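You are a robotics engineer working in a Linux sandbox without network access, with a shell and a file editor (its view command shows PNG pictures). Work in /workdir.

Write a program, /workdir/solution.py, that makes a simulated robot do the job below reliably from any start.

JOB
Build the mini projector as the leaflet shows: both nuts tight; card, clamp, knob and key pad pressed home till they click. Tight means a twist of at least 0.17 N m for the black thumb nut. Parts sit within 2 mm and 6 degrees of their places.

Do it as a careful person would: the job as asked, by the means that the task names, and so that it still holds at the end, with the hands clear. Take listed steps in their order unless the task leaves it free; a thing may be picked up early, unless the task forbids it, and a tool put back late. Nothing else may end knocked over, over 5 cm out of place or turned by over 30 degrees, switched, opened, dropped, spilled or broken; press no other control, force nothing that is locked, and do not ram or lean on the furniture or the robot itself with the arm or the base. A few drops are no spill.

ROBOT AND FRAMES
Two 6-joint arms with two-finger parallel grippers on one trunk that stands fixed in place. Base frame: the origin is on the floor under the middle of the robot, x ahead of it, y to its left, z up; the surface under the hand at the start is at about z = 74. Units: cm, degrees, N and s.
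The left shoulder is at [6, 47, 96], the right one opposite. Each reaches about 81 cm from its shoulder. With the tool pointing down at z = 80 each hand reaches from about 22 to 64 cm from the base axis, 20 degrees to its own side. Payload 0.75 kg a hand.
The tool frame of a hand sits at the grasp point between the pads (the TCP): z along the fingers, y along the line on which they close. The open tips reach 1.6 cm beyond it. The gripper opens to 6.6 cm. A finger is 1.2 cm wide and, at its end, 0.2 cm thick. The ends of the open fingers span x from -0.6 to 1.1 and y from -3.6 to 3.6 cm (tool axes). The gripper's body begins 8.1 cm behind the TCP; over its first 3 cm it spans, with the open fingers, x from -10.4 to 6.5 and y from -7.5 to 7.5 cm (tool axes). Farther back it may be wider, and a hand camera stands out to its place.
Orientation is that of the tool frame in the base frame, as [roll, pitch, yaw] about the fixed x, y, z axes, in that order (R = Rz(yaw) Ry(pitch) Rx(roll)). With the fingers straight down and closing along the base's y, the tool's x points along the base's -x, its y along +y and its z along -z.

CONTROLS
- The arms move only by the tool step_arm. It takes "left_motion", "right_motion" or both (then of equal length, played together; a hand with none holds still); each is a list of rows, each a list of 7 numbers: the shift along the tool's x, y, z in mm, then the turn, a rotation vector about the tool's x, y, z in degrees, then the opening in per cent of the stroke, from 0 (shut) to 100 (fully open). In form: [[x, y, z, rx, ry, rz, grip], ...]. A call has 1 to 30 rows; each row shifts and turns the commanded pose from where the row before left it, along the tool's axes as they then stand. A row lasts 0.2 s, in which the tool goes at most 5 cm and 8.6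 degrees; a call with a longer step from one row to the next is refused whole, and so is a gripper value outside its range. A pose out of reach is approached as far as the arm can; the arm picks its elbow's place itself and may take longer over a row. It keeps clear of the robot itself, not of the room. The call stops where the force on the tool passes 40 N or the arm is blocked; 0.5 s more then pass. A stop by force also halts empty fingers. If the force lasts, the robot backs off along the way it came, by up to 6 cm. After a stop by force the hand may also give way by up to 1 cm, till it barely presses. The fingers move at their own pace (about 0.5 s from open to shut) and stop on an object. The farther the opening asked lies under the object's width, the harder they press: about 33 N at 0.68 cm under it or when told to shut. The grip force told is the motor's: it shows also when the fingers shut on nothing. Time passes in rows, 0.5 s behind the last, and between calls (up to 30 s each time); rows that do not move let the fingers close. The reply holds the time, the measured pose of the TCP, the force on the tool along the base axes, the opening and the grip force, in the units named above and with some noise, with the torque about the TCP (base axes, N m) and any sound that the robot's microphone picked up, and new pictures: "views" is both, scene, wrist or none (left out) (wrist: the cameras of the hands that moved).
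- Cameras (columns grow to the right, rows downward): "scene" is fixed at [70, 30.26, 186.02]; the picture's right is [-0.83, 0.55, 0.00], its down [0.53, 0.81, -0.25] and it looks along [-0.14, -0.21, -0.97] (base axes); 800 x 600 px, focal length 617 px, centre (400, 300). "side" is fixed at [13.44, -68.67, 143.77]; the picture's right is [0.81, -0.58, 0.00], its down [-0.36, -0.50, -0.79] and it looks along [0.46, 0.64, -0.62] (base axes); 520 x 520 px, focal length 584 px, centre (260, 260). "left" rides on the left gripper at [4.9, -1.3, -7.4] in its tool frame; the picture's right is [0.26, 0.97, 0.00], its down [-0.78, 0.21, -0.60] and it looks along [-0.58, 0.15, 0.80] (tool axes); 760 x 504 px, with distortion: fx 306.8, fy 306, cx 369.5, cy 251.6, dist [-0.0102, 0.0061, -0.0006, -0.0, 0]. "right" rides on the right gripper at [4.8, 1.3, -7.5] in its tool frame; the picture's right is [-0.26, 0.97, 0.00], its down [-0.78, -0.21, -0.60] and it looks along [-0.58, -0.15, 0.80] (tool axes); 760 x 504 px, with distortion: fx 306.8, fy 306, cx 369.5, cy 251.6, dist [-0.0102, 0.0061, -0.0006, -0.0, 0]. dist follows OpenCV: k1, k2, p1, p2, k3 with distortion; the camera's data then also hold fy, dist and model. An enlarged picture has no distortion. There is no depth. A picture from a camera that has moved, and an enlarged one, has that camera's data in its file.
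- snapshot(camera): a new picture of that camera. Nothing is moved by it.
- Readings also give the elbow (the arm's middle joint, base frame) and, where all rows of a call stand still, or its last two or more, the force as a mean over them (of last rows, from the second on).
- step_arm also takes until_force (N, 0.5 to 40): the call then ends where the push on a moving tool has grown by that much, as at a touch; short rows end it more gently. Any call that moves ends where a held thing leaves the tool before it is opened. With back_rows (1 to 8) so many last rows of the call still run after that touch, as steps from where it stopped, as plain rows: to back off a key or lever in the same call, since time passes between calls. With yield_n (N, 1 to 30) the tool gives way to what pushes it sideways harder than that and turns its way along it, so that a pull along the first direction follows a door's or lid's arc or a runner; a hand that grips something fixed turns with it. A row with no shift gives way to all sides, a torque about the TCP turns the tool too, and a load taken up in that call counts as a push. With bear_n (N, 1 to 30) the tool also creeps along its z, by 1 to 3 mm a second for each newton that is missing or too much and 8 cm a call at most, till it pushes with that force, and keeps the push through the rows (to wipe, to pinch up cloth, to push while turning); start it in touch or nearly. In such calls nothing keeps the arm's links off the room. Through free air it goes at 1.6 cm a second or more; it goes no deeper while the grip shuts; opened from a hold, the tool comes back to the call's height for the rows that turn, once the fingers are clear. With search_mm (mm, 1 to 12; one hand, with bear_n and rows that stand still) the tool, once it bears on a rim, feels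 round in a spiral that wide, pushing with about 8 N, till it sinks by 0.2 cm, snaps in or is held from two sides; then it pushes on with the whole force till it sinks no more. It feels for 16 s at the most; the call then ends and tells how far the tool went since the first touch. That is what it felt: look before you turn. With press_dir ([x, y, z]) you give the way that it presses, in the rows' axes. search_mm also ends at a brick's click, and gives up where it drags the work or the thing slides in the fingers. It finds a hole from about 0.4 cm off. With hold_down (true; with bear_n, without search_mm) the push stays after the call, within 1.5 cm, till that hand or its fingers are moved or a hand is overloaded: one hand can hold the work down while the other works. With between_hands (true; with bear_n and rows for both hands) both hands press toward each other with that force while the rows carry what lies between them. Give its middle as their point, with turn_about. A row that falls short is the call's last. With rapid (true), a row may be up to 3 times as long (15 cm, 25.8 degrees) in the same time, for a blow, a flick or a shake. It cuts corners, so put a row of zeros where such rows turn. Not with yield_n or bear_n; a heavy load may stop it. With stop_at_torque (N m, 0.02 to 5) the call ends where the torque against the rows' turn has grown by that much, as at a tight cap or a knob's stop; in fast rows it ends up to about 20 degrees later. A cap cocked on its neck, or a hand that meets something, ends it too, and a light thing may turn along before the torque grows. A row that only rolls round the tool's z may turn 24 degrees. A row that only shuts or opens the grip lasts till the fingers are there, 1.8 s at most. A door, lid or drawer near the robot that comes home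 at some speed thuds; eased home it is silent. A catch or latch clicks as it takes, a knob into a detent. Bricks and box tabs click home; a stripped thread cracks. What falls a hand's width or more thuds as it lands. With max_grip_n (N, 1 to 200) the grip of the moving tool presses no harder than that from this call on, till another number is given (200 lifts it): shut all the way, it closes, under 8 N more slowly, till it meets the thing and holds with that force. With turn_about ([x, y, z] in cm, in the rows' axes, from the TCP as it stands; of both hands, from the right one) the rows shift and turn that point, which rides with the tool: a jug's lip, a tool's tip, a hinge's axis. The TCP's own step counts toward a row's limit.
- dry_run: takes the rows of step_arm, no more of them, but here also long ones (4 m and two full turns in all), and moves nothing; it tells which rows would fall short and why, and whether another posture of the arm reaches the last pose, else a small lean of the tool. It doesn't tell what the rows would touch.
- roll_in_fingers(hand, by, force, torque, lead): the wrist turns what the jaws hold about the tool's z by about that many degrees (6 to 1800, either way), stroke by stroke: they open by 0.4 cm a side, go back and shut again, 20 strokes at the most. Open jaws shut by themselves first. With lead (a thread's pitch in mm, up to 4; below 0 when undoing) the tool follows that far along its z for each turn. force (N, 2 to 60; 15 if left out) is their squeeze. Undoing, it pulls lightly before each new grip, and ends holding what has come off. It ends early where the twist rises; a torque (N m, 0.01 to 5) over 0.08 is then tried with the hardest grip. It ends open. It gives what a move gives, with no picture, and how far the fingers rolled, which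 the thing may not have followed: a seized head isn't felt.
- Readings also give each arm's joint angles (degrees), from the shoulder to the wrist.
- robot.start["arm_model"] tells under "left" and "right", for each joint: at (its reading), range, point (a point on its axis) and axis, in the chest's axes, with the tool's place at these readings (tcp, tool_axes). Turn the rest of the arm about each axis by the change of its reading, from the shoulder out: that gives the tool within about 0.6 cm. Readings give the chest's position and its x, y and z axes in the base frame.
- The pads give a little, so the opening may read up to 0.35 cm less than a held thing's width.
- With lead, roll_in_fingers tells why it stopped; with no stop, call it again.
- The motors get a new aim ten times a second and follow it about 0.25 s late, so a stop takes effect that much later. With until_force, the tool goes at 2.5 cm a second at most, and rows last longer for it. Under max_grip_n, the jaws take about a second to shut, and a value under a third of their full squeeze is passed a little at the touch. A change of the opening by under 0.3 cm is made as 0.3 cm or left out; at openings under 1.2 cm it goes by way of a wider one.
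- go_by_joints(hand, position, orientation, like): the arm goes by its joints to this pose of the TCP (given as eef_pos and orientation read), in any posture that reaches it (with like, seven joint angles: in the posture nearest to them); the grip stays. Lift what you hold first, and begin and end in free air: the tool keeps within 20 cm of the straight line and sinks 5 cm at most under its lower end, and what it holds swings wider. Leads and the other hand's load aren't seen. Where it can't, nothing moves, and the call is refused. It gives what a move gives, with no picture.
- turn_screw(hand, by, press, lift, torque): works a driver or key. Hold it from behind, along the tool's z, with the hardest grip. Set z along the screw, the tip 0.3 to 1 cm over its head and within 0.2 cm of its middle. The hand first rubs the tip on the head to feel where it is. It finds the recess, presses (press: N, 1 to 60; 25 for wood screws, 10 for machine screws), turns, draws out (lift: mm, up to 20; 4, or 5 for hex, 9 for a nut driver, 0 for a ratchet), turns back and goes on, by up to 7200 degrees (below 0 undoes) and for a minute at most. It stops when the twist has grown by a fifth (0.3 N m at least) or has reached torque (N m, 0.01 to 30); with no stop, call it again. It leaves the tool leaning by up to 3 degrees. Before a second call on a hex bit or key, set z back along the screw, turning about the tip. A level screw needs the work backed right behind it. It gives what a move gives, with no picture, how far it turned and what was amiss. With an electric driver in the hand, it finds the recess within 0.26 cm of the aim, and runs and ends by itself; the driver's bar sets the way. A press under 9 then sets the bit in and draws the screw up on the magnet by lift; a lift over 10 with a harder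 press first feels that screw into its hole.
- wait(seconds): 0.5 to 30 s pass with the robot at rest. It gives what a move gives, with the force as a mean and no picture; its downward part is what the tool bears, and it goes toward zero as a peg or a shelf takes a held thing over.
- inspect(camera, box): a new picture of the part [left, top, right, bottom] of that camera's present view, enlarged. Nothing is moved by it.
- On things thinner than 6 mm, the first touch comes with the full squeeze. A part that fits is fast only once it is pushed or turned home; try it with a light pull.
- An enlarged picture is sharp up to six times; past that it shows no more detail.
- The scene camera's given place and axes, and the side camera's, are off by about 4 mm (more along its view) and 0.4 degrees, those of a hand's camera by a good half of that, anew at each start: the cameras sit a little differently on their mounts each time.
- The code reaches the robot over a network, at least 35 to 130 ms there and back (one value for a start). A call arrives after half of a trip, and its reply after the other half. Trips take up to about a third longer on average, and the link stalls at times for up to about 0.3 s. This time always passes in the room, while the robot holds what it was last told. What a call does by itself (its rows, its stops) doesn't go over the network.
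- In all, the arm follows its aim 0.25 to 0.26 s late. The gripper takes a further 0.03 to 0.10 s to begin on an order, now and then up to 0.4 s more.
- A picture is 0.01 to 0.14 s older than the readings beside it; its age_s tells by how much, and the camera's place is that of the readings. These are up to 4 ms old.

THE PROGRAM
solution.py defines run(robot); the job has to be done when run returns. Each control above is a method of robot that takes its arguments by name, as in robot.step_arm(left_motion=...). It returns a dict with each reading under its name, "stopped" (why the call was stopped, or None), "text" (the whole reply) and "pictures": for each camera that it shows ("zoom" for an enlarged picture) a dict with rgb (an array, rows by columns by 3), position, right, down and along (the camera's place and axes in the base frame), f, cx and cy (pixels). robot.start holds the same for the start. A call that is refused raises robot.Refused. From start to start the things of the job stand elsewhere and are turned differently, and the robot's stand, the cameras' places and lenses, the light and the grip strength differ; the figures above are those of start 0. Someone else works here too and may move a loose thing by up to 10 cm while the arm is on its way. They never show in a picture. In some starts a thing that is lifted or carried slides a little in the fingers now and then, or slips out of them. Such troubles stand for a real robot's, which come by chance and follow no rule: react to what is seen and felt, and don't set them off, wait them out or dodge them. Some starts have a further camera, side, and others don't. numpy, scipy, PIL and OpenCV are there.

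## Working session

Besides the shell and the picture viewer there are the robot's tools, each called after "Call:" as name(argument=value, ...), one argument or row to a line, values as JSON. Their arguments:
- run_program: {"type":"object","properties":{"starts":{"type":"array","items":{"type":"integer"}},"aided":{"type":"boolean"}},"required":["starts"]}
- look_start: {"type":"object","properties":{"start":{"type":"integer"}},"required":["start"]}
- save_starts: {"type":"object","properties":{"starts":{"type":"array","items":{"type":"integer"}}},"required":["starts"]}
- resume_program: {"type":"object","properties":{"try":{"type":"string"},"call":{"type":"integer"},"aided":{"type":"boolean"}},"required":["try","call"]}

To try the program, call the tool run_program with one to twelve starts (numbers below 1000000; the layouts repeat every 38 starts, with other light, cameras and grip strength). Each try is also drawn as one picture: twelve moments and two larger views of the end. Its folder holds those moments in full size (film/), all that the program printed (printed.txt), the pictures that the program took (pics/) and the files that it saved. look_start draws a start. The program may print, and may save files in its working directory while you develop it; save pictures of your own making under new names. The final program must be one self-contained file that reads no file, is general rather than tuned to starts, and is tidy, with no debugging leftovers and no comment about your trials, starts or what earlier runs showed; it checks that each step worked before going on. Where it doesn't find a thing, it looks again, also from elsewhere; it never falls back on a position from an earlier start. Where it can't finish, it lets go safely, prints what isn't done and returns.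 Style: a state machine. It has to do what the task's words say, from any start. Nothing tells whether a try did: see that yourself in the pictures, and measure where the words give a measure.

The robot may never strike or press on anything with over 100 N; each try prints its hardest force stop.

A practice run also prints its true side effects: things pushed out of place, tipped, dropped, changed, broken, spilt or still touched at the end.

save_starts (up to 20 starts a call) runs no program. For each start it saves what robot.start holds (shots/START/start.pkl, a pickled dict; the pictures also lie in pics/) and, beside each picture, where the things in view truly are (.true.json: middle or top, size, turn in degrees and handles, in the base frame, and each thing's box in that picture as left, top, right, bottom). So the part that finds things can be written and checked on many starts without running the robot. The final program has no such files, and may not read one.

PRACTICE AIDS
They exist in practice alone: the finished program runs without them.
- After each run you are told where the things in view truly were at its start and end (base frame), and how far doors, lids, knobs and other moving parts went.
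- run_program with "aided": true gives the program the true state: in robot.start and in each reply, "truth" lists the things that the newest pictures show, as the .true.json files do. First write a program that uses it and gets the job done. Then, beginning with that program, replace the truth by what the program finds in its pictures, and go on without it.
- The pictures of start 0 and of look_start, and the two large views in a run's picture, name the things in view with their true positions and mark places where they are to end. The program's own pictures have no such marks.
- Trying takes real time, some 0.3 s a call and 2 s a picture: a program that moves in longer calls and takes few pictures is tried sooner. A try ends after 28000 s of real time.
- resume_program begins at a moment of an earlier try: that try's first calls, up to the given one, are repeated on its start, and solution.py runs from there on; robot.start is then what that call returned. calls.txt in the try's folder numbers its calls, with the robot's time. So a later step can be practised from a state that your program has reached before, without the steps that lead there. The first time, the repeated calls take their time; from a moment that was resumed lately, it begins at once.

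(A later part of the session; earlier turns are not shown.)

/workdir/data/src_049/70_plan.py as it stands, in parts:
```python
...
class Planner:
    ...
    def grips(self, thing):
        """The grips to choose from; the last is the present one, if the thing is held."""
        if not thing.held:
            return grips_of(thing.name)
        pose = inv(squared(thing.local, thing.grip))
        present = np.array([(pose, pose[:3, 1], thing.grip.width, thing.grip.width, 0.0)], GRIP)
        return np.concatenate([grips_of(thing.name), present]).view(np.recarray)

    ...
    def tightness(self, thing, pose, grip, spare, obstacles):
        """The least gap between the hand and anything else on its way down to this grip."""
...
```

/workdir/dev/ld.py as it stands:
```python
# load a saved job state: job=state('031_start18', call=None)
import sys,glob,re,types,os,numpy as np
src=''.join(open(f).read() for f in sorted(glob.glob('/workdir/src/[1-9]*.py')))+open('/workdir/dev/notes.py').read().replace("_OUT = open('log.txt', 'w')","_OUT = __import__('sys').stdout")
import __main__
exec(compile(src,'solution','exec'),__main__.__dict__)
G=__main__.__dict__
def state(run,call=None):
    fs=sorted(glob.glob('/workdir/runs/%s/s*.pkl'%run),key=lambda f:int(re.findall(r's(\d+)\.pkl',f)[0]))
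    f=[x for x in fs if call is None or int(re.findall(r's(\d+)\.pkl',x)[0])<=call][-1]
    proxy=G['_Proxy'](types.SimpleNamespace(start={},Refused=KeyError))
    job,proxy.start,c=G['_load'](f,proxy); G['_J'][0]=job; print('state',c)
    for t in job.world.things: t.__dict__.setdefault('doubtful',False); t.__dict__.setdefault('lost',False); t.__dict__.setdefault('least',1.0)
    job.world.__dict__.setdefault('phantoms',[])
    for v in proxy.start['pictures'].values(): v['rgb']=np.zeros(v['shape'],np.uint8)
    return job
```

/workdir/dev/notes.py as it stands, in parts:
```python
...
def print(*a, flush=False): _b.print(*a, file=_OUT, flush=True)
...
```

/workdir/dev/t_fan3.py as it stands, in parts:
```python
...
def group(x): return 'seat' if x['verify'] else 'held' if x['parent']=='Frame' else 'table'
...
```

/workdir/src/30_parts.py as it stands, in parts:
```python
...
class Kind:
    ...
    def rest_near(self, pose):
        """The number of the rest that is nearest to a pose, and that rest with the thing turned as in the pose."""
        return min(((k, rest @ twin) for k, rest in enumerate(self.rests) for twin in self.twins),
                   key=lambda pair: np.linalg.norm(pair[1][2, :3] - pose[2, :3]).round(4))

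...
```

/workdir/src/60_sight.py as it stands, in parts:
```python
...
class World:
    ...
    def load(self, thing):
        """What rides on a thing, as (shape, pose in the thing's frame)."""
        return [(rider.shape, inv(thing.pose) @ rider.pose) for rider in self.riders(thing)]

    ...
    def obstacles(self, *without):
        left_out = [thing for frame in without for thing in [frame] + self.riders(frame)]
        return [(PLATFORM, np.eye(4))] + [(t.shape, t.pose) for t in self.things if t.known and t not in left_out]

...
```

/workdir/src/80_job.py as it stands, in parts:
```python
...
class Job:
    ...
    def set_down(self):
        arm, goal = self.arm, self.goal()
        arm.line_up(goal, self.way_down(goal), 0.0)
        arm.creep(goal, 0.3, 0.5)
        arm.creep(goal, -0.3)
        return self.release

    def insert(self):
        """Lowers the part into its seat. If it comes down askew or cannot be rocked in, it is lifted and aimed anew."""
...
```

```bash
cd /workdir; awk '/SEATED cover/{f=1} f' runs/054_start232/log.txt | cut -c1-210 | sed -n '1,200p' | grep -v "^   stroke\|see #.* projector" | head -130
```

```text
   SEATED cover [0.0 0.0 -0.5]
CHOOSE t=798 cpu=128 c467
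   plan nut right w2.2 lean0->(29,-4)0
APPROACH t=798 cpu=129 c467
   see #189 nut 0.48 d=[-0.1 0.7 -0.6] [-0.3 0.5 -4.9] err [-178 73 -1]
   turns nut [0.00]
GRASP t=805 cpu=130 c470
   servo [-2.4 1.4 -1.7]
   see #190 nut 0.50 d=[0.8 0.3 -1.5] [-0.2 0.6 0.3] err [-177 73 -1]
   servo [-0.2 0.0 -0.7] [0.8 1.0 1.4]
   grip 2.05 of 2.20 f=32.9
LIFT t=812 cpu=130 c475
CARRY t=814 cpu=130 c476
   see #191 nut 0.49 d=[0.7 0.8 -1.6] [-3.6 -1.0 1.3] err [-312 123 111]
INSERT t=816 cpu=130 c478
   servo [0.0 -0.8 0.0]
   see #193 nut 0.46 d=[0.3 0.3 -0.8] [-1.1 -1.7 0.9] err [-307 118 84]
   servo [2.3 -1.2 0.6] [1.6 -0.4 0.2] [0.9 -0.5 -2.4]
   DOWN h 0.75 of 1.00 xy[0.9 -0.6] F[-0 -1 6] RIM
   ROCK0 h 0.75 -> 0.41 xy[0.7 0.6] F[0 1 6] 
   see #195 nut 0.45 d=[0.4 0.5 -0.8] [-1.6 -0.4 1.2] err [-310 119 65]
RELEASE t=825 cpu=131 c485
SCREW t=826 cpu=131 c486
   servo [-0.6 0.6 -0.3]
   servo [-0.7 -0.5 -2.4] [-1.6 -1.7 -3.2] [-0.8 -1.4 -2.5] [2.4 2.0 3.1] [1.2 0.1 3.4] [0.5 1.3 0.6]
   servo [0.2 1.0 -0.8]
   servo [-0.1 0.7 -1.8] [-0.2 -1.7 -3.5] [1.6 -0.3 1.0]
   servo [0.8 0.1 -1.6] [0.0 -0.3 0.3]
   TEXT c545 stopped in row 27 (right hand): the torque grew by the amount asked; the commanded pose is now the measured one
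   servo [0.2 1.7 0.3] [0.0 -0.1 -3.2] [-0.9 -1.8 -2.0] [1.5 1.2 0.9]
VERIFY t=927 cpu=133 c549
   SEATED nut [-239.5 248.6 -61.0] OFF
CHOOSE t=927 cpu=133 c550
   plan nut right w2.2 lean25->(52,0)25 + left w2.2 lean25->(44,16)25 + left w2.2 lean0->(38,12)0
APPROACH t=927 cpu=134 c550
   see #204 nut 0.50 d=[0.2 0.8 -1.6] [-0.0 0.2 4.7] err [2 5 -2]
   turns nut [0.00]
GRASP t=933 cpu=135 c554
   servo [-2.1 -0.2 -3.2]
   see #205 nut 0.47 d=[0.4 -0.3 -1.9] [-0.1 -0.1 0.7] err [1 4 -2]
   servo [-2.9 -1.6 -4.0] [-1.8 -0.8 -2.9] [2.0 0.9 1.5]
   grip 1.98 of 2.20 f=32.4
LIFT t=941 cpu=135 c560
CARRY t=944 cpu=135 c561
   see #206 nut 0.54 d=[2.7 4.1 -1.7] [-2.6 0.1 -0.2] err [2 5 -2]
CHOOSE t=946 cpu=135 c564
LET_GO t=946 cpu=138 c564
   TEXT c566 right hand out of reach, approached as far as the arm can: row 5 (row 5: the arm would meet the robot's body; short by 0.7 cm and 1.0 degrees)
CHOOSE t=960 cpu=138 c568
SURVEY t=960 cpu=138 c568
   enter nut 0.34 [22.0 -28.0] 0
CHOOSE t=966 cpu=139 c572
EXAMINE t=966 cpu=139 c572
   see #207 keypad 0.33 d=[1.0 -0.5 0.2] [0.2 0.0 0.4] 
   RIVALS #208 nut r0:0.56 r1:0.43 r0:0.21 r2:0.16 [22.1 -28.1 74.4] | tilt 4 true None None
   RIVALS #209 nut r0:0.43 r1:0.38 r2:0.17 r0:0.15 [22.1 -28.1 74.1] | tilt 4 true None None
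   RIVALS #210 nut r0:0.37 r1:0.36 [22.2 -28.0 74.0] | tilt 2 true None None
   RIVALS #211 nut r0:0.35 r1:0.35 r2:0.13 [22.1 -28.1 74.1] | tilt 2 true None None
   RIVALS #212 nut r1:0.35 r0:0.34 r2:0.14 [22.2 -28.2 74.6] | tilt 179 true None None
CHOOSE t=1012 cpu=161 c583
   plan nut right w2.2 lean37->(48,-19)41
APPROACH t=1012 cpu=164 c583
   see #213 nut 0.32 d=[0.7 0.9 1.5] [-1.4 2.8 -3.6] 
   turns nut [0.00]
GRASP t=1025 cpu=164 c586
   servo [15.4 2.6 -44.9]
   see #214 nut 0.42 d=[0.0 0.4 0.8] [-0.4 0.4 -1.8] 
grasp: the fingers do not get down to the nut
   servo [14.1 2.0 -45.5] [13.7 2.2 -45.8] [12.6 3.1 -42.0] [12.9 3.2 -37.4] [13.0 3.4 -34.1]
RECOVER t=1034 cpu=164 c593
CHOOSE t=1038 cpu=165 c596
   plan nut right w2.2 lean38->(48,-19)41
APPROACH t=1038 cpu=168 c596
   see #215 nut 0.30 d=[0.1 0.6 1.7] [-1.9 1.4 -0.2] 
   turns nut [0.00]
GRASP t=1044 cpu=169 c599
   servo [15.2 3.8 -46.8]
   see #216 nut 0.41 d=[-0.1 -0.1 0.6] [-0.3 -0.6 -1.6] 
grasp: the fingers do not get down to the nut
   servo [14.0 2.9 -46.3] [14.6 2.2 -47.1] [15.2 3.0 -42.3] [15.3 3.1 -38.2] [13.9 3.0 -35.2]
RECOVER t=1053 cpu=169 c606
   TEXT c609 right hand out of reach, approached as far as the arm can: row 2 (row 2: the arm would meet the robot's body; short by 2.4 cm and 1.0 degrees)
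CHOOSE t=1056 cpu=169 c609
   plan nut right w2.2 lean38->(48,-19)41
   TEXT c610 right hand out of reach, approached as far as the arm can: row 1 (row 1: the arm would meet the robot's body; short by 1.6 cm and 1.0 degrees)
APPROACH t=1060 cpu=173 c610
   see #217 nut 0.35 d=[-0.2 -0.1 -0.2] [0.5 1.4 -1.0] 
   turns nut [0.00]
GRASP t=1064 cpu=173 c613
   servo [8.3 3.6 18.2]
   see #218 nut 0.30 d=[0.3 0.3 0.1] [-0.2 0.4 0.3] 
   TEXT c616 stopped in row 3 (right hand): the force on the tool passed its limit at 43 N (the readings are from after the stop); the commanded pose is now the measured one
grasp: the right arm stopped in row 3 (right hand): the force on the tool passed its limit at 43 N (the readings are from after the stop); the commanded pose is now the measured one
RECOVER t=1068 cpu=173 c616
CHOOSE t=1072 cpu=173 c619
   plan nut right w2.2 lean38->(48,-19)41
APPROACH t=1072 cpu=177 c619
   see #219 nut 0.39 d=[0.4 -0.0 0.4] [0.3 0.6 -0.5] 
   turns nut [0.00]
GRASP t=1078 cpu=177 c623
   servo [-0.1 -0.6 -0.1]
   see #220 nut 0.34 d=[-0.1 0.1 -1.3] [-0.5 1.5 0.4] 
   servo [1.1 0.8 0.9] [-0.5 0.7 0.3]
   grip 2.08 of 2.20 f=26.8
LIFT t=1085 cpu=177 c628
CARRY t=1087 cpu=177 c629
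   see #221 nut 0.27 d=[1.0 -2.7 -1.2] [3.4 2.8 -1.6] err [4 0 -1]
SET_DOWN t=1092 cpu=178 c632
   servo [-0.0 -1.9 -1.2] [-0.6 -2.5 -2.5] [-0.2 -2.0 -2.1]
RELEASE t=1097 cpu=178 c635
CHOOSE t=1100 cpu=178 c637
EXAMINE t=1100 cpu=178 c637
   TRUTH c639 black thumb nut [60.1 -16.3 74.6] -> [48.0 -19.7 75.1] tilt 90 yaw 32.0
   RIVALS #222 nut r2:0.34 r2:0.26 r1:0.17 r1:0.16 [48.2 -19.3 75.2] | tilt 85 true 90 [48.0, -19.7, 75.1]
   RIVALS #223 nut r2:0.33 r2:0.25 r1:0.18 r2:0.15 [48.2 -19.3 75.1] | tilt 86 true 90 [48.0, -19.7, 75.1]
   RIVALS #224 nut r2:0.34 r2:0.26 r1:0.15 r2:0.13 [48.1 -19.4 75.2] | tilt 89 true 90 [48.0, -19.7, 75.1]
   RIVALS #225 nut r2:0.33 r2:0.25 r1:0.14 r2:0.14 [48.2 -19.3 75.1] | tilt 88 true 90 [48.0, -19.7, 75.1]
CHOOSE t=1135 cpu=206 c645
   plan nut right w2.2 lean37->(48,-28)41
APPROACH t=1135 cpu=210 c645
   see #226 nut 0.36 d=[-1.0 0.8 -0.9] [0.9 -0.3 -0.3] err [2 5 -1]
   turns nut [0.37 0.13 0.35 0.14]
GRASP t=1151 cpu=211 c648
   servo [0.4 1.8 0.6]
   see #227 nut 0.35 d=[-0.0 1.5 -0.7] [-0.1 0.1 1.1] err [2 6 -1]
   servo [-0.6 -0.1 -1.5] [0.2 0.6 1.2]
   grip 2.05 of 2.20 f=32.9
LIFT t=1159 cpu=211 c653
CARRY t=1161 cpu=211 c654
   see #228 nut 0.47 d=[0.7 -1.2 -3.4] [2.9 -3.2 -0.4] err [4 2 -6]
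```

```bash
cd /workdir; cat src/70_plan.py
```

```text
# ---------------------------------------------------------------- choosing grips, hands and places

TRAVEL_HEIGHT = TABLE + 9.0
LEANS = (0, 12, 25, 37, 45, 52, 65, 78)
HAND_CORNERS = np.array([(x, s * y, z) for s in (1, -1) for x, y, z in (
    (-0.143, 0, TIP), (0.855, 0, TIP), (-2.8, 3.3, -5), (2.9, 3.3, -4.6), (-2.2, 7.6, -7.6), (3, 7.6, -7.6), (7, 3.5, -6.6), (-10.4, 4, -8.1))])
GRIP = np.dtype([("pose", float, (4, 4)), ("axis", float, 3), ("width", float), ("span", float), ("cost", float)])
REGRASP, LEDGE_GUARD = 2.0, 1.4

Leg = collections.namedtuple("Leg", "hand grip spare goal final")


@functools.lru_cache(maxsize=None)
def grips_of(name, makeshift=False):
    """Tool poses in a kind's own frame. Makeshift grips meet its faces at an angle, or take it by its very edge,
    and only serve to fetch it."""
    kind, grips = KINDS[name], []
    closing, half = (turn(2, 90), np.eye(4), turn(0, 90)), (kind.shape.high - kind.shape.low) / 2
    point = PINCH * (0, 1, 1) if name == "nut" else PINCH
    spins = kind.twins[:len(kind.twins) // 2] if len(kind.twins) > 2 else [np.eye(4)]
    slants = list(itertools.product((0, 2), (-45, -30, -15, 15, 30, 45))) if makeshift else [(0, 0)]
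    pinches = [*itertools.product(kind.pinches, slants)] + [(pinch, (0, 0)) for pinch in edge_pinches(kind) if makeshift]
    for ((axis, middle, width, cost), (about, slant)), spin in itertools.product(pinches, spins):
        face = np.abs(closing[axis][:3, 2 - about]) @ half
        span = width / math.cos(slant * DEG) + 1.2 * abs(math.tan(slant * DEG))
        if span < FULL_OPENING - 0.6 and width / 2 * abs(math.tan(slant * DEG)) < face:
            base = spin @ shift(*middle) @ closing[axis]
            grips += [(base @ turn(about, slant) @ turn(1, quarter + lean) @ flip @ shift(*-point), base[:3, 1], width, span,
                       cost + abs(slant) / 15) for quarter, lean, flip in itertools.product(range(0, 360, 90), LEANS, HALF_TURN)]
    return np.array(grips, GRIP).view(np.recarray)


def edge_pinches(kind):
    """A small kind's pinches moved out toward its edges and corners, where it still is as wide as they expect."""
    shape, found = kind.shape, []
    for axis, middle, width, cost in () if kind.large else kind.pinches:
        places = [[at] if k == axis else [at, shape.low[k] + 0.4, shape.high[k] - 0.4] for k, at in enumerate(middle)]
        for place in itertools.product(*places):
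            pads = [np.add(place, side * (width / 2 - 0.1) * np.eye(3)[axis])[None] for side in (1, -1)]
            if np.abs(np.subtract(place, middle)).max() > 0.2 and all(shape.distance(pad, 1.0) < 0.08 for pad in pads):
                found.append((axis, place, width, cost + 0.7 + np.linalg.norm(np.subtract(place, shape.centre)) / 4))
    return found


def lift_for(shape, poses):
    """How far a thing has to be lifted to pass over all others."""
    return np.maximum(5.0, TRAVEL_HEIGHT - (poses[..., 2, :3] @ shape.vertices.T).min(-1) - poses[..., 2, 3])


def way_out(tool):
    """The steepest way up that runs along the fingers' faces; from under the ledge, the way along the fingers."""
    x, _, z = apply(tool, HAND_CORNERS).T
    return -tool[:3, 2] if ((x < LEDGE_FRONT + LEDGE_GUARD) & (z < LEDGE_TOP)).any() else unit(UP - tool[2, 1] * tool[:3, 1])


def grip_costs(shape, poses, grips):
    """What it costs each hand to hold a thing at these poses with each grip, and to lift it from there."""
    upward = np.einsum("nk,gkj->ngj", poses[:, 2, :3], grips.pose[:, :3, 1:3])
    n, g = np.nonzero((np.abs(upward[..., 0]) < 0.7) & (upward[..., 1] < -0.48))
    low = poses[n] @ grips.pose[g]
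    x, z = (low[:, k, :3] @ HAND_CORNERS.T + low[:, k, 3:] for k in (0, 2))
    tips, behind = HAND_CORNERS[:, 1] == 0, (x < LEDGE_FRONT + 0.4) & (z < LEDGE_TOP + 0.4)
    clear = z - tips * np.abs(low[:, 2, 1:2]) * (grips.span[g, None] / 2 + 0.45) > TABLE + np.where(tips, 0.1, 0.6)
    clear = (clear & ~(behind & (z > LEDGE_UNDERSIDE - 0.4))).all(1)
    n, g, low, behind = n[clear], g[clear], low[clear], behind[clear].any(1)
    high = low.copy()
    high[:, 2, 3] += lift_for(shape, poses)[n]
    costs = np.full((2, len(poses), len(grips)), np.inf, np.float32)
    for h, hand in enumerate(HANDS):
        costs[h, n, g] = np.maximum(strain(hand, low), strain(hand, high)) + grips.cost[g] + 3 * np.abs(low[:, 2, 1]) + behind
    return costs


def seat_costs(step, poses, grips):
    """Grip costs at a seat: a nut is held straight, and what is pressed home nearly so."""
    upright = -poses[:, 2, :3] @ grips.pose[:, :3, 2].T
    penalty = {"screw": np.where(upright > 0.995, 0, np.inf), "click": 6 * (1 - upright)}.get(step.finish, 2 * (1 - upright))
    return grip_costs(KINDS[step.name].shape, poses, grips) + penalty.astype(np.float32)


def squared(local, grip, share=1.0):
    """A thing's pose in the tool frame once the fingers have centred it and turned it by this share toward their faces."""
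    middle, axis = apply(local @ grip.pose, PINCH), local[:3, :3] @ grip.axis
    swing = np.cross(axis, (0, np.sign(axis[1]), 0))
    swing = unit(swing) * math.asin(min(1.0, np.linalg.norm(swing))) * share
    return shift(*middle * (1, 0, 1)) @ from_twist(np.r_[0, 0, 0, swing]) @ shift(*-middle) @ local


class Planner:
    """Finds how to bring a thing to its goal, setting it down to take it anew where one grip will not do."""

    def __init__(self, world):
        self.world = world

    def grips(self, thing):
        """The grips to choose from; the last is the present one, if the thing is held."""
        if not thing.held:
            return grips_of(thing.name)
        pose = inv(squared(thing.local, thing.grip))
        present = np.array([(pose, pose[:3, 1], thing.grip.width, thing.grip.width, 0.0)], GRIP)
        return np.concatenate([grips_of(thing.name), present]).view(np.recarray)

    def start_costs(self, thing, grips):
        """What it costs each hand to take a thing where it is; a grip that has failed costs more."""
        if thing.held:
            costs = np.full((2, 1, len(grips)), np.inf, np.float32)
            costs[HANDS.index(thing.parent.parent.hand), 0, -1] = 0
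            return costs
        costs = grip_costs(thing.shape, thing.pose[None], grips)
        failures = np.zeros_like(costs)
        for hand, pose in thing.shunned:
            failures[HANDS.index(hand)] += np.maximum(0, 1 - np.linalg.norm((grips.pose - pose)[:, :3, 1:3], axis=(1, 2)))
        return costs + failures ** 2

    def stations(self, thing, rests, without=(), pitch=4.0, yaws=12, most=None):
        """Free poses on the table, and the room round each; with most, only at so many roomy and handy spots."""
        far = 12 * (thing.name == "cover")
        spots = np.array([shift(x, y) for x in np.arange(24, 60 + far, pitch) for y in np.arange(-36 - far, 46 + far, pitch)])
        room = self.world.room(spots[:, :2, 3], thing, *without)
        order = np.argsort(np.linalg.norm(np.abs(spots[:, :2, 3]) - (38, 12), axis=1) / 4 - np.minimum(room, 9))
        spots = spots[order[room[order] > (6 if thing.kind.large else 3)][:most]]
        turns = np.array([turn(2, 360 * k / yaws) @ rest for rest in rests for k in range(yaws)])
        poses = (spots[:, None] @ turns).reshape(-1, 4, 4)
        counts = (9, 6, 1) if thing.kind.large else (2, 2, 2)
        grid = np.array(list(itertools.product(*map(np.linspace, thing.shape.low, thing.shape.high, counts))))
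        room = self.world.room(np.einsum("nij,kj->nki", poses[:, :2, :3], grid) + poses[:, None, :2, 3], thing, *without).min(1)
        return poses[room > 1.3], room[room > 1.3]

    def tightness(self, thing, pose, grip, spare, obstacles):
        """The least gap between the hand and anything else on its way down to this grip."""
        shape, tool = jaws(round(grip.span + 0.1, 2), spare), pose @ grip.pose
        near = [(s, T) for s, T in obstacles if np.linalg.norm(apply(T, s.centre) - tool[:3, 3]) < s.radius + 22]
        least = 0.6
        if grip.span > grip.width and thing.kind.large:
            least = clearance(thing.shape, raised(tool @ squared(inv(grip.pose), grip), 0.5), near, least)
        for height in (0, 0.8, 1.6, 3, 5, 8):
            above = raised(tool, height, way_out(tool))
            passing = jaws(round(grip.span + 0.1 + spare / 2, 2)) if height or grip.span > grip.width else shape
            if least < 0 or clearance(passing, above, [(thing.shape, pose)], 0.1) < -0.02:
                return -1.0
            least = min(clearance(shape, above, near, least), clearance(PALM, above, near, least + 0.4) - 0.4)
        return least

    def check(self, thing, pose, grip, taking, obstacles):
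        """The cost of the tight room for a grip at a pose, and how much wider than the thing the fingers may open."""
        options = []
        for spare, cost in ((min(1.6, FULL_OPENING - grip.span), 0), (0.7, 0.5)) if taking else ((0.4, 0),):
            least = self.tightness(thing, pose, grip, round(spare, 1), obstacles)
            ledge = clearance(jaws(round(grip.span + 0.1 + spare, 1)), pose @ grip.pose, obstacles[:1], LEDGE_GUARD)
            cost += min(4.0, 10 * (LEDGE_GUARD - ledge))
            options.append((np.inf if least < 0.02 else cost + 2 * max(0, 1 - least / (0.5 if taking else 0.25)), spare))
            if options[-1][0] < 0.5:
                break
        return min(options)

    def search(self, thing, grips, goals, goal_costs, stations=np.zeros((0, 4, 4)), tolls=()):
        """The cheapest chain of at most three carries; grips are tested for room only once they are chosen."""
        nodes, ends, checked = np.concatenate([thing.pose[None], goals, stations]), 1 + len(goals), {}
        costs = np.concatenate([self.start_costs(thing, grips), goal_costs, grip_costs(thing.shape, stations, grips)], 1)
        usable = np.isfinite(costs).any((0, 1))
        costs, grips, tolls = costs[..., usable], grips[usable], np.r_[np.full(ends, np.inf), tolls].astype(np.float32)
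        centres, roles = nodes[:, :3, :3] @ thing.shape.centre + nodes[:, :3, 3], np.digitize(np.arange(len(nodes)), (1, ends))
        obstacles = self.world.obstacles(thing)

        def test(n, g):
            result = (0, 0) if thing.held and n == 0 else self.check(thing, nodes[n], grips[g], not 0 < n < ends, obstacles)
            twins = np.flatnonzero((np.abs(centres - centres[n]).max(1) < 0.01) & (roles == roles[n]))
            apart = np.abs(nodes[twins, None] @ grips.pose - nodes[n] @ grips.pose[g]).max((2, 3))
            for k, j in zip(*np.nonzero((apart < 0.01) & (grips.span == grips.span[g]))):
                if (twins[k], j) not in checked:
                    checked[twins[k], j] = result
                    costs[:, twins[k], j] += result[0]
            tolls[twins] += min(result[0], 1) / 4

        for _ in range(250 if len(grips) else 0):
            value = np.r_[np.inf, np.zeros(len(goals)), np.full(len(stations), np.inf)].astype(np.float32)
            onward, route, node = [costs + value[:, None]], [], 0
            for _ in range(2 if len(stations) else 0):
                value = np.minimum(value, (costs + onward[-1].min(1)[:, None]).min((0, 2)) + tolls)
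                onward.append(costs + value[:, None])
            while onward and not 0 < node < ends:
                table = onward.pop()
                rest = table.min(1)
                while True:
                    totals = costs[:, node] + rest
                    h, g = np.unravel_index(totals.argmin(), totals.shape)
                    if node or (0, g) in checked or np.isinf(totals[h, g]):
                        break
                    test(0, g)
                route.append((h, g, node, table[h, :, g].argmin(), totals[h, g]))
                node = route[-1][3]
            if np.isinf(route[0][4]):
                break
            fresh = {(n, g) for _, g, a, b, _ in route for n in (a, b)} - set(checked)
            if not fresh:
                return route[0][4], [Leg(HANDS[h], grips[g], checked[a, g][1], nodes[b], b < ends) for h, g, a, b, _ in route]
            for n, g in fresh:
                test(n, g)
        return np.inf, []

    def fetch(self, thing, goals, worth, final):
        """One carry with a makeshift grip to the best of these poses on the table."""
        grips = grips_of(thing.name, True)
        start = grip_costs(thing.shape, thing.pose[None], grips).min((0, 1))
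        order, cost, legs = np.argsort(start)[:min(600, np.isfinite(start).sum())], np.inf, []
        for first in range(0, len(order), 150):
            some = grips[order[first:first + 150]]
            cost, legs = self.search(thing, some, goals, grip_costs(thing.shape, goals, some) + worth[:, None].astype(np.float32))
            if legs:
                break
        return cost + REGRASP, [leg._replace(final=final) for leg in legs]

    def set_down(self, thing, rests, **choice):
        stations, room = self.stations(thing, rests, **choice)
        wobbly = np.where(stations[:, 2, 2] > 0.9, 0.5 * (thing.shape.high[:2].min() < 0.7), 0.2)
        return stations, REGRASP + wobbly + np.maximum(0, 1 - room / 4)

    def to_seat(self, thing, step, host):
        """The cost and legs of a plan for a step, trying the more roundabout ways only if need be."""
        grips, (fallen, lying) = self.grips(thing), thing.kind.rest_near(thing.pose)
        goals = host.pose @ step.seat @ np.array(thing.kind.twins)
        goal_costs = seat_costs(step, goals, grips)
        plans = [self.search(thing, grips, goals, goal_costs)]
        if plans[0][0] > 1.5 * REGRASP:
            plans.append(self.search(thing, grips, goals, goal_costs, *self.set_down(thing, [lying] + thing.kind.rests[:bool(fallen)])))
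        if fallen and min(cost for cost, _ in plans) > 1e3:
            plans.append(self.turn_over(thing, lying))
        limit = goal_costs.min() + (5 * (1 + thing.moves) + 4 * bool(fallen)) * REGRASP
        any_side = [rest @ twin for rest in thing.kind.rests for twin in thing.kind.twins]
        for rests, choice, ceiling in (([lying], {}, limit), (any_side, {"pitch": 8.0, "most": 6}, 1e3)):
            if min(cost for cost, _ in plans) > ceiling and thing.moves < 5 and not thing.held:
                stations, tolls = self.set_down(thing, rests, **choice)
                costs = grip_costs(thing.shape, stations, grips)
                onward = np.minimum((costs + goal_costs.min(1)[:, None]).min((0, 2)), costs.min((0, 2)) + goal_costs.min() + 3 * REGRASP)
                cost, legs = self.fetch(thing, stations, tolls + onward, False)
                plans.append((cost + 4 * REGRASP * bool(fallen), legs))
        return min(plans, key=lambda plan: plan[0])

    def turn_over(self, thing, lying):
        """A plan that lays a fallen thing on a side nearer to upright. It may be taken above its middle, and
        let go aslant where its weight brings it the rest of the way."""
        kind, grips = thing.kind, self.grips(thing)
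        high = grips[:len(grips) - thing.held].copy()
        high.pose, high.cost = shift(*0.25 * lying[2, :3]) @ high.pose, high.cost + 0.5
        grips = np.concatenate([high, grips]).view(np.recarray)
        grips = grips[(grips.pose[:, :3, 2] @ lying[2, :3] < -0.48) | (np.arange(len(grips)) == len(grips) - 1)]
        rests = np.array([rest @ twin for rest in kind.rests if rest[2, 2] > lying[2, 2] + 0.3 for twin in kind.twins[:12]])
        slants = [kind.laid(turn(axis, angle) @ rest) for rest in rests for axis in (0, 1) for angle in (12, -12, 26, -26)
                  if kind.poise(turn(axis, 1.7 * angle) @ rest) > 1.005 * kind.poise(turn(axis, angle) @ rest)]
        goals, tolls = self.set_down(thing, [*rests, *slants], pitch=8.0, most=6)
        nearness = (goals[:, 2, :3] @ rests[:, 2, :3].T).round(4)
        worth = tolls + 2 * REGRASP * (np.arccos(rests[nearness.argmax(1), 2, 2].round(4)) + np.arccos(nearness.max(1)))
        cost, legs = self.search(thing, grips, goals, grip_costs(thing.shape, goals, grips) + worth[:, None].astype(np.float32),
                                 *self.set_down(thing, [lying], pitch=8.0, most=8))
        return cost, [leg._replace(final=False) for leg in legs]

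    def to_table(self, thing, goals, worth):
        """A plan that ends at the best of these poses on the table."""
        grips = self.grips(thing)
        plan = self.search(thing, grips, goals, grip_costs(thing.shape, goals, grips) + worth[:, None].astype(np.float32))
        if plan[0] > worth.min(initial=0) + 3 * REGRASP and not thing.held:
            plan = min(plan, self.fetch(thing, goals, worth, True), key=lambda plan: plan[0])
        return plan

    def aside(self, thing):
        """A plan that takes a part to a free place where it is easily taken again."""
        stations, tolls = self.set_down(thing, [thing.kind.rest_near(thing.pose)[1]])
        costs = grip_costs(thing.shape, stations, grips_of(thing.name))
        return self.to_table(thing, stations, tolls + costs.min((0, 2)) + np.linalg.norm(stations[:, :2, 3] - thing.centre[:2], axis=1) / 50)

    def bench_costs(self, poses):
        """How awkward the leaflet's steps would be with the chassis at each of these poses."""
        seats, nearest = {"chassis": np.eye(4), "projector": np.eye(4)}, poses[:, 0, 3] - np.abs(poses[:, 0, :2]) @ KINDS["chassis"].shape.high[:2]
        total = np.maximum(0, 34 - poses[:, 0, 3]) / 6 + 3 * np.maximum(0, LEDGE_FRONT + 4.5 - nearest)
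        for step in LEAFLET_STEPS:
            seats[step.name] = seats[step.host] @ step.seat
            thing, grips = self.world.named(step.name), grips_of(step.name)
            fetch = np.array([np.linalg.norm(thing.centre[:2] - SHOULDER[hand][:2]) for hand in HANDS]) * thing.known
            fetch = (np.maximum(fetch - 55, 0) / 8) ** 2
            grips = grips[(grips.cost < 0.2) & (grips.pose[:, 2, 2] < -0.7)][:28]
            at_seat = seat_costs(step, poses @ seats[step.name], grips).min(2)
            total = total + np.minimum((at_seat + np.minimum(fetch - fetch.min(), REGRASP * (4 if thing.kind.large else 1))[:, None]).min(0), 30)
        return total

    def loose_parts(self):
        return [t for t in self.world.things if t.known and t.kind.pinches and not t.kind.large and not t.parent]

    def in_the_way(self, poses):
        """For each loose small part and each chassis pose, whether the part lies on that place."""
        loose = self.loose_parts()
        hits = np.zeros((len(loose), len(poses)), bool)
        for k, thing in enumerate(loose):
            points = apply(thing.pose, thing.shape.vertices)
            points = points[ConvexHull(points[:, :2]).vertices]
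            local = np.einsum("nki,nij->nkj", points - poses[:, None, :3, 3], poses[:, :3, :2])
            hits[k] = (np.abs(local) < KINDS["chassis"].shape.high[:2] + 1.3).all(2).any(1)
        return hits

    def ease(self, thing, obstacles):
        """The cost and the tool pose of the best way to take a thing where it lies among these obstacles."""
        grips, best, tool = grips_of(thing.name), np.inf, None
        costs = grip_costs(thing.shape, thing.pose[None], grips).min((0, 1))
        for g in np.argsort(costs)[:40]:
            cost = costs[g] + self.check(thing, thing.pose, grips[g], True, obstacles)[0] if costs[g] < best else np.inf
            if cost < best:
                best, tool = cost, thing.pose @ grips[g].pose
        return best, tool

    def blockers(self, wanted):
        """The loose things that may keep the hand from a part, each with the place that has to be free.
        First come those that alone stand in the way, then the part's neighbours."""
        near = [t for t in self.world.things if t.known and t.kind.pinches and not t.parent and t.moves < 4
                and t is not wanted and t.name != "chassis" and np.linalg.norm(t.centre - wanted.centre) < 20 + t.shape.radius]
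        near.sort(key=lambda t: np.linalg.norm(t.centre - wanted.centre))
        for thing in near if np.isinf(self.ease(wanted, self.world.obstacles(wanted))[0]) else ():
            cost, tool = self.ease(wanted, self.world.obstacles(wanted, thing))
            if np.isfinite(cost):
                yield thing, apply(tool, (0, 0, -7))
        for thing in near:
            if np.linalg.norm(thing.centre - wanted.centre) < 7 + 1.5 * wanted.shape.radius + thing.shape.radius / 2:
                yield thing, wanted.centre

    def shut_in(self, thing, chassis, bench):
        """Whether a loose part would be much harder to take with the finished projector standing at the bench."""
        if np.linalg.norm(thing.centre - bench[:3, 3]) > 28:
            return False
        others = self.world.obstacles(thing, chassis)
        return self.ease(thing, others + [(KINDS["projector"].shape, bench)])[0] > min(self.ease(thing, others)[0] + 1.2, 30)

    def bench(self, chassis):
        """Where the empty chassis should stand for the hands to reach all its seats."""
        poses, room = self.stations(chassis, chassis.kind.rests, self.loose_parts(), 2.0, 24)
        grips = grips_of("chassis")
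        grips = grips[grips.pose[:, 2, 2] < -0.7]
        start = np.minimum(grip_costs(chassis.shape, chassis.pose[None], grips), 9)
        worth = REGRASP * self.in_the_way(poses).sum(0) + 2 * np.maximum(0, 1 - room / 3)
        worth += (grip_costs(chassis.shape, poses, grips) + start).min((0, 2))
        rough = worth + np.linalg.norm(poses[:, :2, 3] - (36, 6), axis=1) / 2
        best = np.argsort(rough)[:600]
        worth = worth[best] + self.bench_costs(poses[best])
        now = self.bench_costs(chassis.pose[None])[0]
        note("bench", now, worth.min(initial=np.inf))
        return poses[best[worth.argmin()]] if worth.min(initial=np.inf) + REGRASP < now else chassis.pose
```

```bash
cd /workdir; grep -n "PLATFORM\|LEDGE\|PALM" src/30_parts.py src/10_geom.py | head -20; cat > /tmp/a.py <<'E'
import sys; sys.path.insert(0,'/workdir/dev')
from ld import *
import pickle
L=pickle.load(open('/workdir/runs/054_start232/log.pkl','rb'))
for c,name,k,r in L:
    if 560<=c<=626:
        print(c,name[:5],len(k.get('right_motion',[])),np.round(r['right_eef_pos'],1),np.round(r['right_orientation']),np.round(r['right_contact_force']),np.round(r['right_joint angles']), round(r['right_opening'],1))
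E
export OMP_NUM_THREADS=1; python /tmp/a.py
```

```text
src/30_parts.py:11:LEDGE_FRONT, LEDGE_UNDERSIDE, LEDGE_TOP = 18.2, 78.3, 84.3
src/30_parts.py:164:    return [box((-20, LEDGE_FRONT), 61.5, (LEDGE_UNDERSIDE, LEDGE_TOP), (60, 60, 62), True)] + [
src/30_parts.py:165:        disc(7.5, (LEDGE_TOP, 102), DARK, 6, y, 8, True) for y in (47, -47)]
src/30_parts.py:183:PALM = Shape([box(*spans, DARK, True) for spans in (((-2.2, 3.0), 7.6, (-10, -7.6)), ((3.0, 7.0), 3.5, (-10, -6.6)),
src/30_parts.py:187:PLATFORM = Shape(platform(), 0.4)
560 step_ 2 [ 59.6 -17.6  75.7] [ 178.   23. -163.] [-2. -1.  2.] [30. 53.  0. 67. -5. 37. 16.] 2.0
561 step_ 9 [ 59.2 -17.7  84. ] [ 177.   23. -163.] [ 0.  0. -2.] [30. 44.  0. 67. -3. 46. 14.] 2.0
562 step_ 9 [51.4 -1.5 84.5] [ 177.   24. -124.] [-4. -3.  0.] [ 42.  52.   0.  51.  10.  54. -18.] 1.9
565 step_ 17 [ 23.2 -31.2  84.3] [ 177.   25. -125.] [ 1.  0. -1.] [ 32. -16.   0. 159.  41.  18. -60.] 1.9
566 step_ 14 [ 23.  -31.2  80.6] [ 177.   26. -125.] [ 0. -0.  5.] [  32.   -4.    0.  162.   97.   12. -118.] 1.9
567 step_ 2 [ 23.4 -31.4  80.6] [ 178.   26. -126.] [ 5. -3.  4.] [  32.   -4.    0.  162.   97.   12. -118.] 2.9
568 step_ 12 [ 26.1 -32.   89.3] [ 175.   23. -125.] [-0. -0. -1.] [ 24. -21.   0. 149.  27.  37. -51.] 2.9
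569 step_ 27 [ 14.5 -71.8 111.3] [-179.   -2.  108.] [ 1.  2. -2.] [-70. -16.   0.  97.  -1. 102.   2.] 2.9
573 step_ 25 [ 22.8 -29.5  90.7] [-179.  -20.  177.] [1. 1. 1.] [ 36.  -3.   0. 127.  13.  73.  34.] 6.6
575 step_ 20 [ 25.4 -29.   90.2] [160.   2. -84.] [-1. -1.  1.] [ 34.   2.   0. 123.  12.  72. -67.] 6.6
577 step_ 11 [ 20.8 -37.3  91.7] [ 152.  -23. -128.] [1. 1. 0.] [ 20.  -3.   0. 131.  12.  86. -32.] 6.6
579 step_ 24 [ 31.5 -29.4  89.3] [178.   5. -14.] [-2. -1.  0.] [  33.    3.    0.  120.    3.   61. -135.] 6.6
581 step_ 30 [ 24.7 -21.7  91.6] [-178.  -28.  175.] [-1. -2.  0.] [ 42.  11.   0. 109.  18.  81.  40.] 6.6
582 step_ 16 [ 22.  -18.9  91.3] [-146.  -10.  104.] [-1. -2.  0.] [ 46.  16.   0. 106.  25.  85. 110.] 6.6
584 step_ 17 [ 25.9 -27.3  89.2] [-180.  -42. -168.] [-0. -1.  0.] [ 34.  20.   0. 107.  15.  93.  18.] 3.9
587 step_ 11 [ 21.2 -28.1  82.3] [-179.  -43. -171.] [-1. -1.  1.] [ 37.  24.   0. 119.  18.  77.  17.] 3.9
589 step_ 3 [ 21.4 -28.1  81.6] [-179.  -43. -172.] [-1. -1.  1.] [ 36.  25.   0. 119.  18.  76.  17.] 3.9
590 step_ 3 [ 21.5 -28.1  80.7] [-179.  -42. -173.] [ 0. -0.  0.] [ 36.  26.   0. 119.  19.  74.  16.] 3.9
591 step_ 2 [ 21.7 -28.2  80.3] [-179.  -42. -173.] [1. 0. 0.] [ 36.  27.   0. 119.  19.  74.  16.] 3.9
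592 step_ 2 [ 21.6 -28.2  79.9] [-179.  -42. -173.] [-0. -1.  0.] [ 36.  28.   0. 119.  19.  73.  16.] 3.9
593 step_ 2 [ 21.6 -28.2  79.6] [-179.  -42. -173.] [-1. -0.  1.] [ 36.  28.   0. 119.  19.  73.  16.] 3.9
594 step_ 2 [ 21.6 -28.2  79.6] [-179.  -42. -173.] [-0.  1.  0.] [ 36.  28.   0. 119.  19.  73.  16.] 3.9
595 step_ 2 [ 21.6 -28.2  79.5] [-179.  -42. -173.] [-0. -0.  0.] [ 36.  28.   0. 119.  19.  73.  16.] 4.5
596 step_ 8 [ 20.7 -28.5  89.6] [-179.  -45. -172.] [-0.  0. -2.] [ 36.  14.   0. 118.  19.  90.  21.] 4.5
597 step_ 7 [ 24.9 -25.   89.2] [ 178.  -42. -140.] [-2. -1.  1.] [ 45.  24.   0. 101.   6.  98.   5.] 3.9
600 step_ 11 [ 21.1 -28.2  82.5] [ 178.  -43. -142.] [-1. -2.  0.] [ 46.  26.   0. 115.   7.  82.   5.] 3.9
602 step_ 3 [ 21.2 -28.   81.6] [ 178.  -42. -142.] [-0. -1.  0.] [ 46.  27.   0. 115.   7.  80.   5.] 3.9
603 step_ 3 [ 21.1 -27.9  80.8] [ 179.  -42. -142.] [-0. -1. -0.] [ 46.  28.   0. 115.   7.  79.   5.] 3.9
604 step_ 2 [ 21.1 -27.9  80.3] [ 179.  -42. -142.] [-0.  0.  0.] [ 46.  29.   0. 115.   7.  78.   5.] 3.9
605 step_ 2 [ 21.1 -27.9  79.9] [ 179.  -42. -142.] [-1. -1.  2.] [ 46.  30.   0. 115.   7.  78.   5.] 3.9
606 step_ 2 [ 21.2 -27.9  79.6] [ 179.  -42. -142.] [ 0. -1.  1.] [ 46.  30.   0. 115.   7.  77.   5.] 3.9
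607 step_ 2 [ 21.2 -27.9  79.6] [ 179.  -42. -142.] [-1. -1.  1.] [ 46.  30.   0. 115.   7.  77.   5.] 3.9
608 step_ 2 [ 21.2 -28.   79.5] [ 179.  -42. -142.] [-2. -1.  0.] [ 46.  30.   0. 115.   7.  77.   5.] 4.5
609 step_ 8 [ 20.7 -27.8  82.6] [ 178.  -43. -141.] [ 1.  1. -1.] [ 47.  26.   0. 115.   7.  82.   4.] 4.5
610 step_ 5 [ 20.6 -27.8  82.7] [ 178.  -43. -141.] [ 1.  1. -1.] [ 47.  26.   0. 115.   7.  82.   4.] 4.5
611 step_ 13 [ 27.  -30.2  82.3] [-177.  -41.  155.] [ 0.  1. -0.] [ 20.  23.   0. 120.  27.  72.  28.] 3.9
614 step_ 8 [ 22.  -28.5  76. ] [-176.  -42.  154.] [-4. -5. 23.] [ 26.  31.   0. 127.  35.  59.  22.] 3.8
616 step_ 3 [ 22.  -28.5  76. ] [-177.  -43.  155.] [ 2. -2.  4.] [ 25.  32.   0. 127.  35.  60.  21.] 3.8
617 step_ 2 [ 22.  -28.5  76. ] [-177.  -43.  155.] [-1. -0.  1.] [ 25.  32.   0. 127.  35.  60.  21.] 3.8
618 step_ 2 [ 22.  -28.7  76. ] [-177.  -43.  155.] [ 1. -4.  5.] [ 25.  32.   0. 127.  34.  60.  21.] 4.4
619 step_ 9 [ 22.2 -28.6  85.2] [-178.  -43.  156.] [-0. -1. -1.] [ 25.  15.   0. 127.  31.  73.  30.] 4.5
620 go_by 0 [ 22.3 -28.6  85.3] [-178.  -42.  156.] [-0.  0. -0.] [ 25.  14.   0. 127.  31.  73.  30.] 4.5
621 step_ 3 [ 27.3 -29.7  84.9] [-177.  -41.  154.] [-1. -1. -0.] [ 21.  20.   0. 118.  26.  77.  31.] 3.8
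624 step_ 10 [ 22.9 -28.1  77.9] [-177.  -40.  154.] [-1. -0.  0.] [ 26.  27.   0. 126.  33.  61.  26.] 3.8
626 step_ 3 [ 22.9 -28.2  76.9] [-176.  -40.  154.] [-2. -1.  1.] [ 26.  29.   0. 126.  33.  60.  25.] 3.8
```

```bash
cd /workdir; grep -l "out of reach, appro" runs/0[3-5]*/log.txt | while read f; do echo $f $(grep -c "out of reach, appro" $f); done; grep -h "out of reach, appro" runs/0[45]*/log.txt | cut -c1-220 | head; grep -c LET_GO runs/0[45]*/log.txt | grep -v ":0"; cat > /tmp/a.py <<'E'
import sys; sys.path.insert(0,'/workdir/dev')
from ld import *
job=state('054_start232',564); t=job.thing; P=job.planner
g=P.grips(t); print(t.local.round(2), job.fumbles)
st,toll=P.set_down(t,[t.kind.rest_near(t.pose)[1]]); c=G['grip_costs'](t.shape,st,g[-1:]); print(len(st),np.isfinite(c).sum())
low=st[0]@g[-1].pose; print(G['apply'](low,G['HAND_CORNERS'])[:,2].round(2), low.round(2))
print(P.tightness(t,st[0],g[-1],0.4,job.world.obstacles(t)))
E
python /tmp/a.py; grep -n "nut" src/30_parts.py
```

```text
runs/033_start23/log.txt 4
runs/038_start37/log.txt 1
runs/042_start97/log.txt 1
runs/054_start232/log.txt 3
   TEXT c441 right hand out of reach, approached as far as the arm can: row 3 (row 3: the arm would meet the robot's body; short by 0.3 cm and 0.0 degrees)
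   TEXT c566 right hand out of reach, approached as far as the arm can: row 5 (row 5: the arm would meet the robot's body; short by 0.7 cm and 1.0 degrees)
   TEXT c609 right hand out of reach, approached as far as the arm can: row 2 (row 2: the arm would meet the robot's body; short by 2.4 cm and 1.0 degrees)
   TEXT c610 right hand out of reach, approached as far as the arm can: row 1 (row 1: the arm would meet the robot's body; short by 1.6 cm and 1.0 degrees)
runs/046_start39/log.txt:1
runs/054_start232/log.txt:1
state 564
[[-0.89  0.   -0.45 -0.19]
 [-0.    1.    0.01 -0.  ]
 [ 0.45  0.01 -0.89  2.16]
 [ 0.    0.    0.    1.  ]] 0.5
1332 0
[74.48 74.04 81.57 78.67 83.63 81.3  78.62 87.74 74.48 74.04 81.57 78.67
 83.63 81.3  78.62 87.74] [[ -0.89  -0.     0.45  46.87]
 [  0.     1.    -0.   -12.  ]
 [ -0.45  -0.    -0.89  75.85]
 [  0.     0.     0.     1.  ]]
0.6
130:def nut():
291:    "nut": Kind(nut(), ROUND, [(0, (0, 0, 0.7), 2.2, 0), (0, (0, 0, 0.9), 2.2, 0.8), (2, (0.7, 0, 0.8), 0.8, 1.5)]),
295:PAIRS = ("white plate", "nut")
321:    step("nut", *POSTS[0], RIM + LID, 1.0, "screw", host="projector"),
322:    step("nut", *POSTS[1], RIM + LID, 1.0, "screw", host="projector"),
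```

```bash
cd /workdir; cat > /tmp/a.py <<'E'
import re,glob,numpy as np,collections
E=[];P=collections.defaultdict(list)
for f in sorted(glob.glob('/workdir/runs/0[45]*/log.txt')):
    L=open(f).read().split('\n'); st=None; name=None; last=None
    for i,l in enumerate(L):
        m=re.match(r'   plan (.*?) (left|right) w',l)
        if m: name=m.group(1)
        m=re.match(r'([A-Z_]+) t=',l)
        if m: st=m.group(1); first=True
        if l.startswith('   servo') and first and st in('GRASP','INSERT','SET_DOWN','PUSH_HOME'):
            first=False; v=np.array(re.findall(r'\[(\S+) (\S+) (\S+)\]',l)[0],float); E.append((np.linalg.norm(v),st,name,f.split('/')[-2]))
        m=re.match(r'   press (\d+) h (\S+) F\[(\S+) (\S+) (\S+)\] (CLICK)?',l)
        if m:
            F=np.linalg.norm([float(m.group(k)) for k in (3,4,5)])
            if m.group(6) and last is not None and not last[2]: P[name].append((st,int(m.group(1)),round(last[1]),round(F)))
            last=(int(m.group(1)),F,bool(m.group(6)))
        if l.startswith('INSERT'): last=None
E.sort(reverse=True); print(len(E)); print([(round(e[0]),)+e[1:] for e in E[:16]]); print(np.percentile([e[0] for e in E],[50,90,99]))
for k,v in P.items():
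    print(k,len(v),collections.Counter((a,b) for a,b,c,d in v)); print('   force before click',sorted(c for a,b,c,d in v if a=='PUSH_HOME'))
E
python /tmp/a.py
```

```text
3386
[(49, 'GRASP', 'nut', '054_start232'), (48, 'GRASP', 'nut', '054_start232'), (20, 'GRASP', 'nut', '054_start232'), (20, 'INSERT', 'clamp', '042_start97'), (17, 'INSERT', 'blue plate', '054_start226'), (16, 'GRASP', 'board', '040_start83'), (14, 'GRASP', 'board', '054_start235'), (14, 'SET_DOWN', 'clamp', '046_start39'), (13, 'SET_DOWN', 'chassis', '050_start214'), (13, 'INSERT', 'clamp', '042_start97'), (12, 'GRASP', 'board', '054_start232'), (12, 'SET_DOWN', 'chassis', '044_start112'), (12, 'GRASP', 'white plate', '053_start220'), (11, 'SET_DOWN', 'chassis', '040_start83'), (11, 'SET_DOWN', 'chassis', '042_start100'), (11, 'GRASP', 'mirror', '042_start89')]
[2.19431053 4.5016655  9.79453631]
card 64 Counter({('PRESS', 15): 62, ('PRESS', 20): 2})
   force before click []
clamp 65 Counter({('PRESS', 20): 23, ('PRESS', 15): 22, ('PRESS', 0): 17, ('PUSH_HOME', 20): 2, ('PUSH_HOME', 14): 1})
   force before click [20, 22, 26]
keypad 63 Counter({('PRESS', 15): 48, ('PUSH_HOME', 14): 12, ('PRESS', 0): 3})
   force before click [24, 24, 24, 24, 25, 25, 26, 27, 28, 28, 30, 31]
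knob 63 Counter({('PRESS', 0): 29, ('PRESS', 20): 11, ('PUSH_HOME', 14): 10, ('PUSH_HOME', 20): 8, ('PRESS', 15): 2, ('PUSH_HOME', 33): 2, ('PUSH_HOME', 25): 1})
   force before click [20, 21, 22, 22, 22, 22, 22, 22, 23, 23, 23, 23, 24, 24, 25, 25, 25, 26, 27, 38, 40]
```

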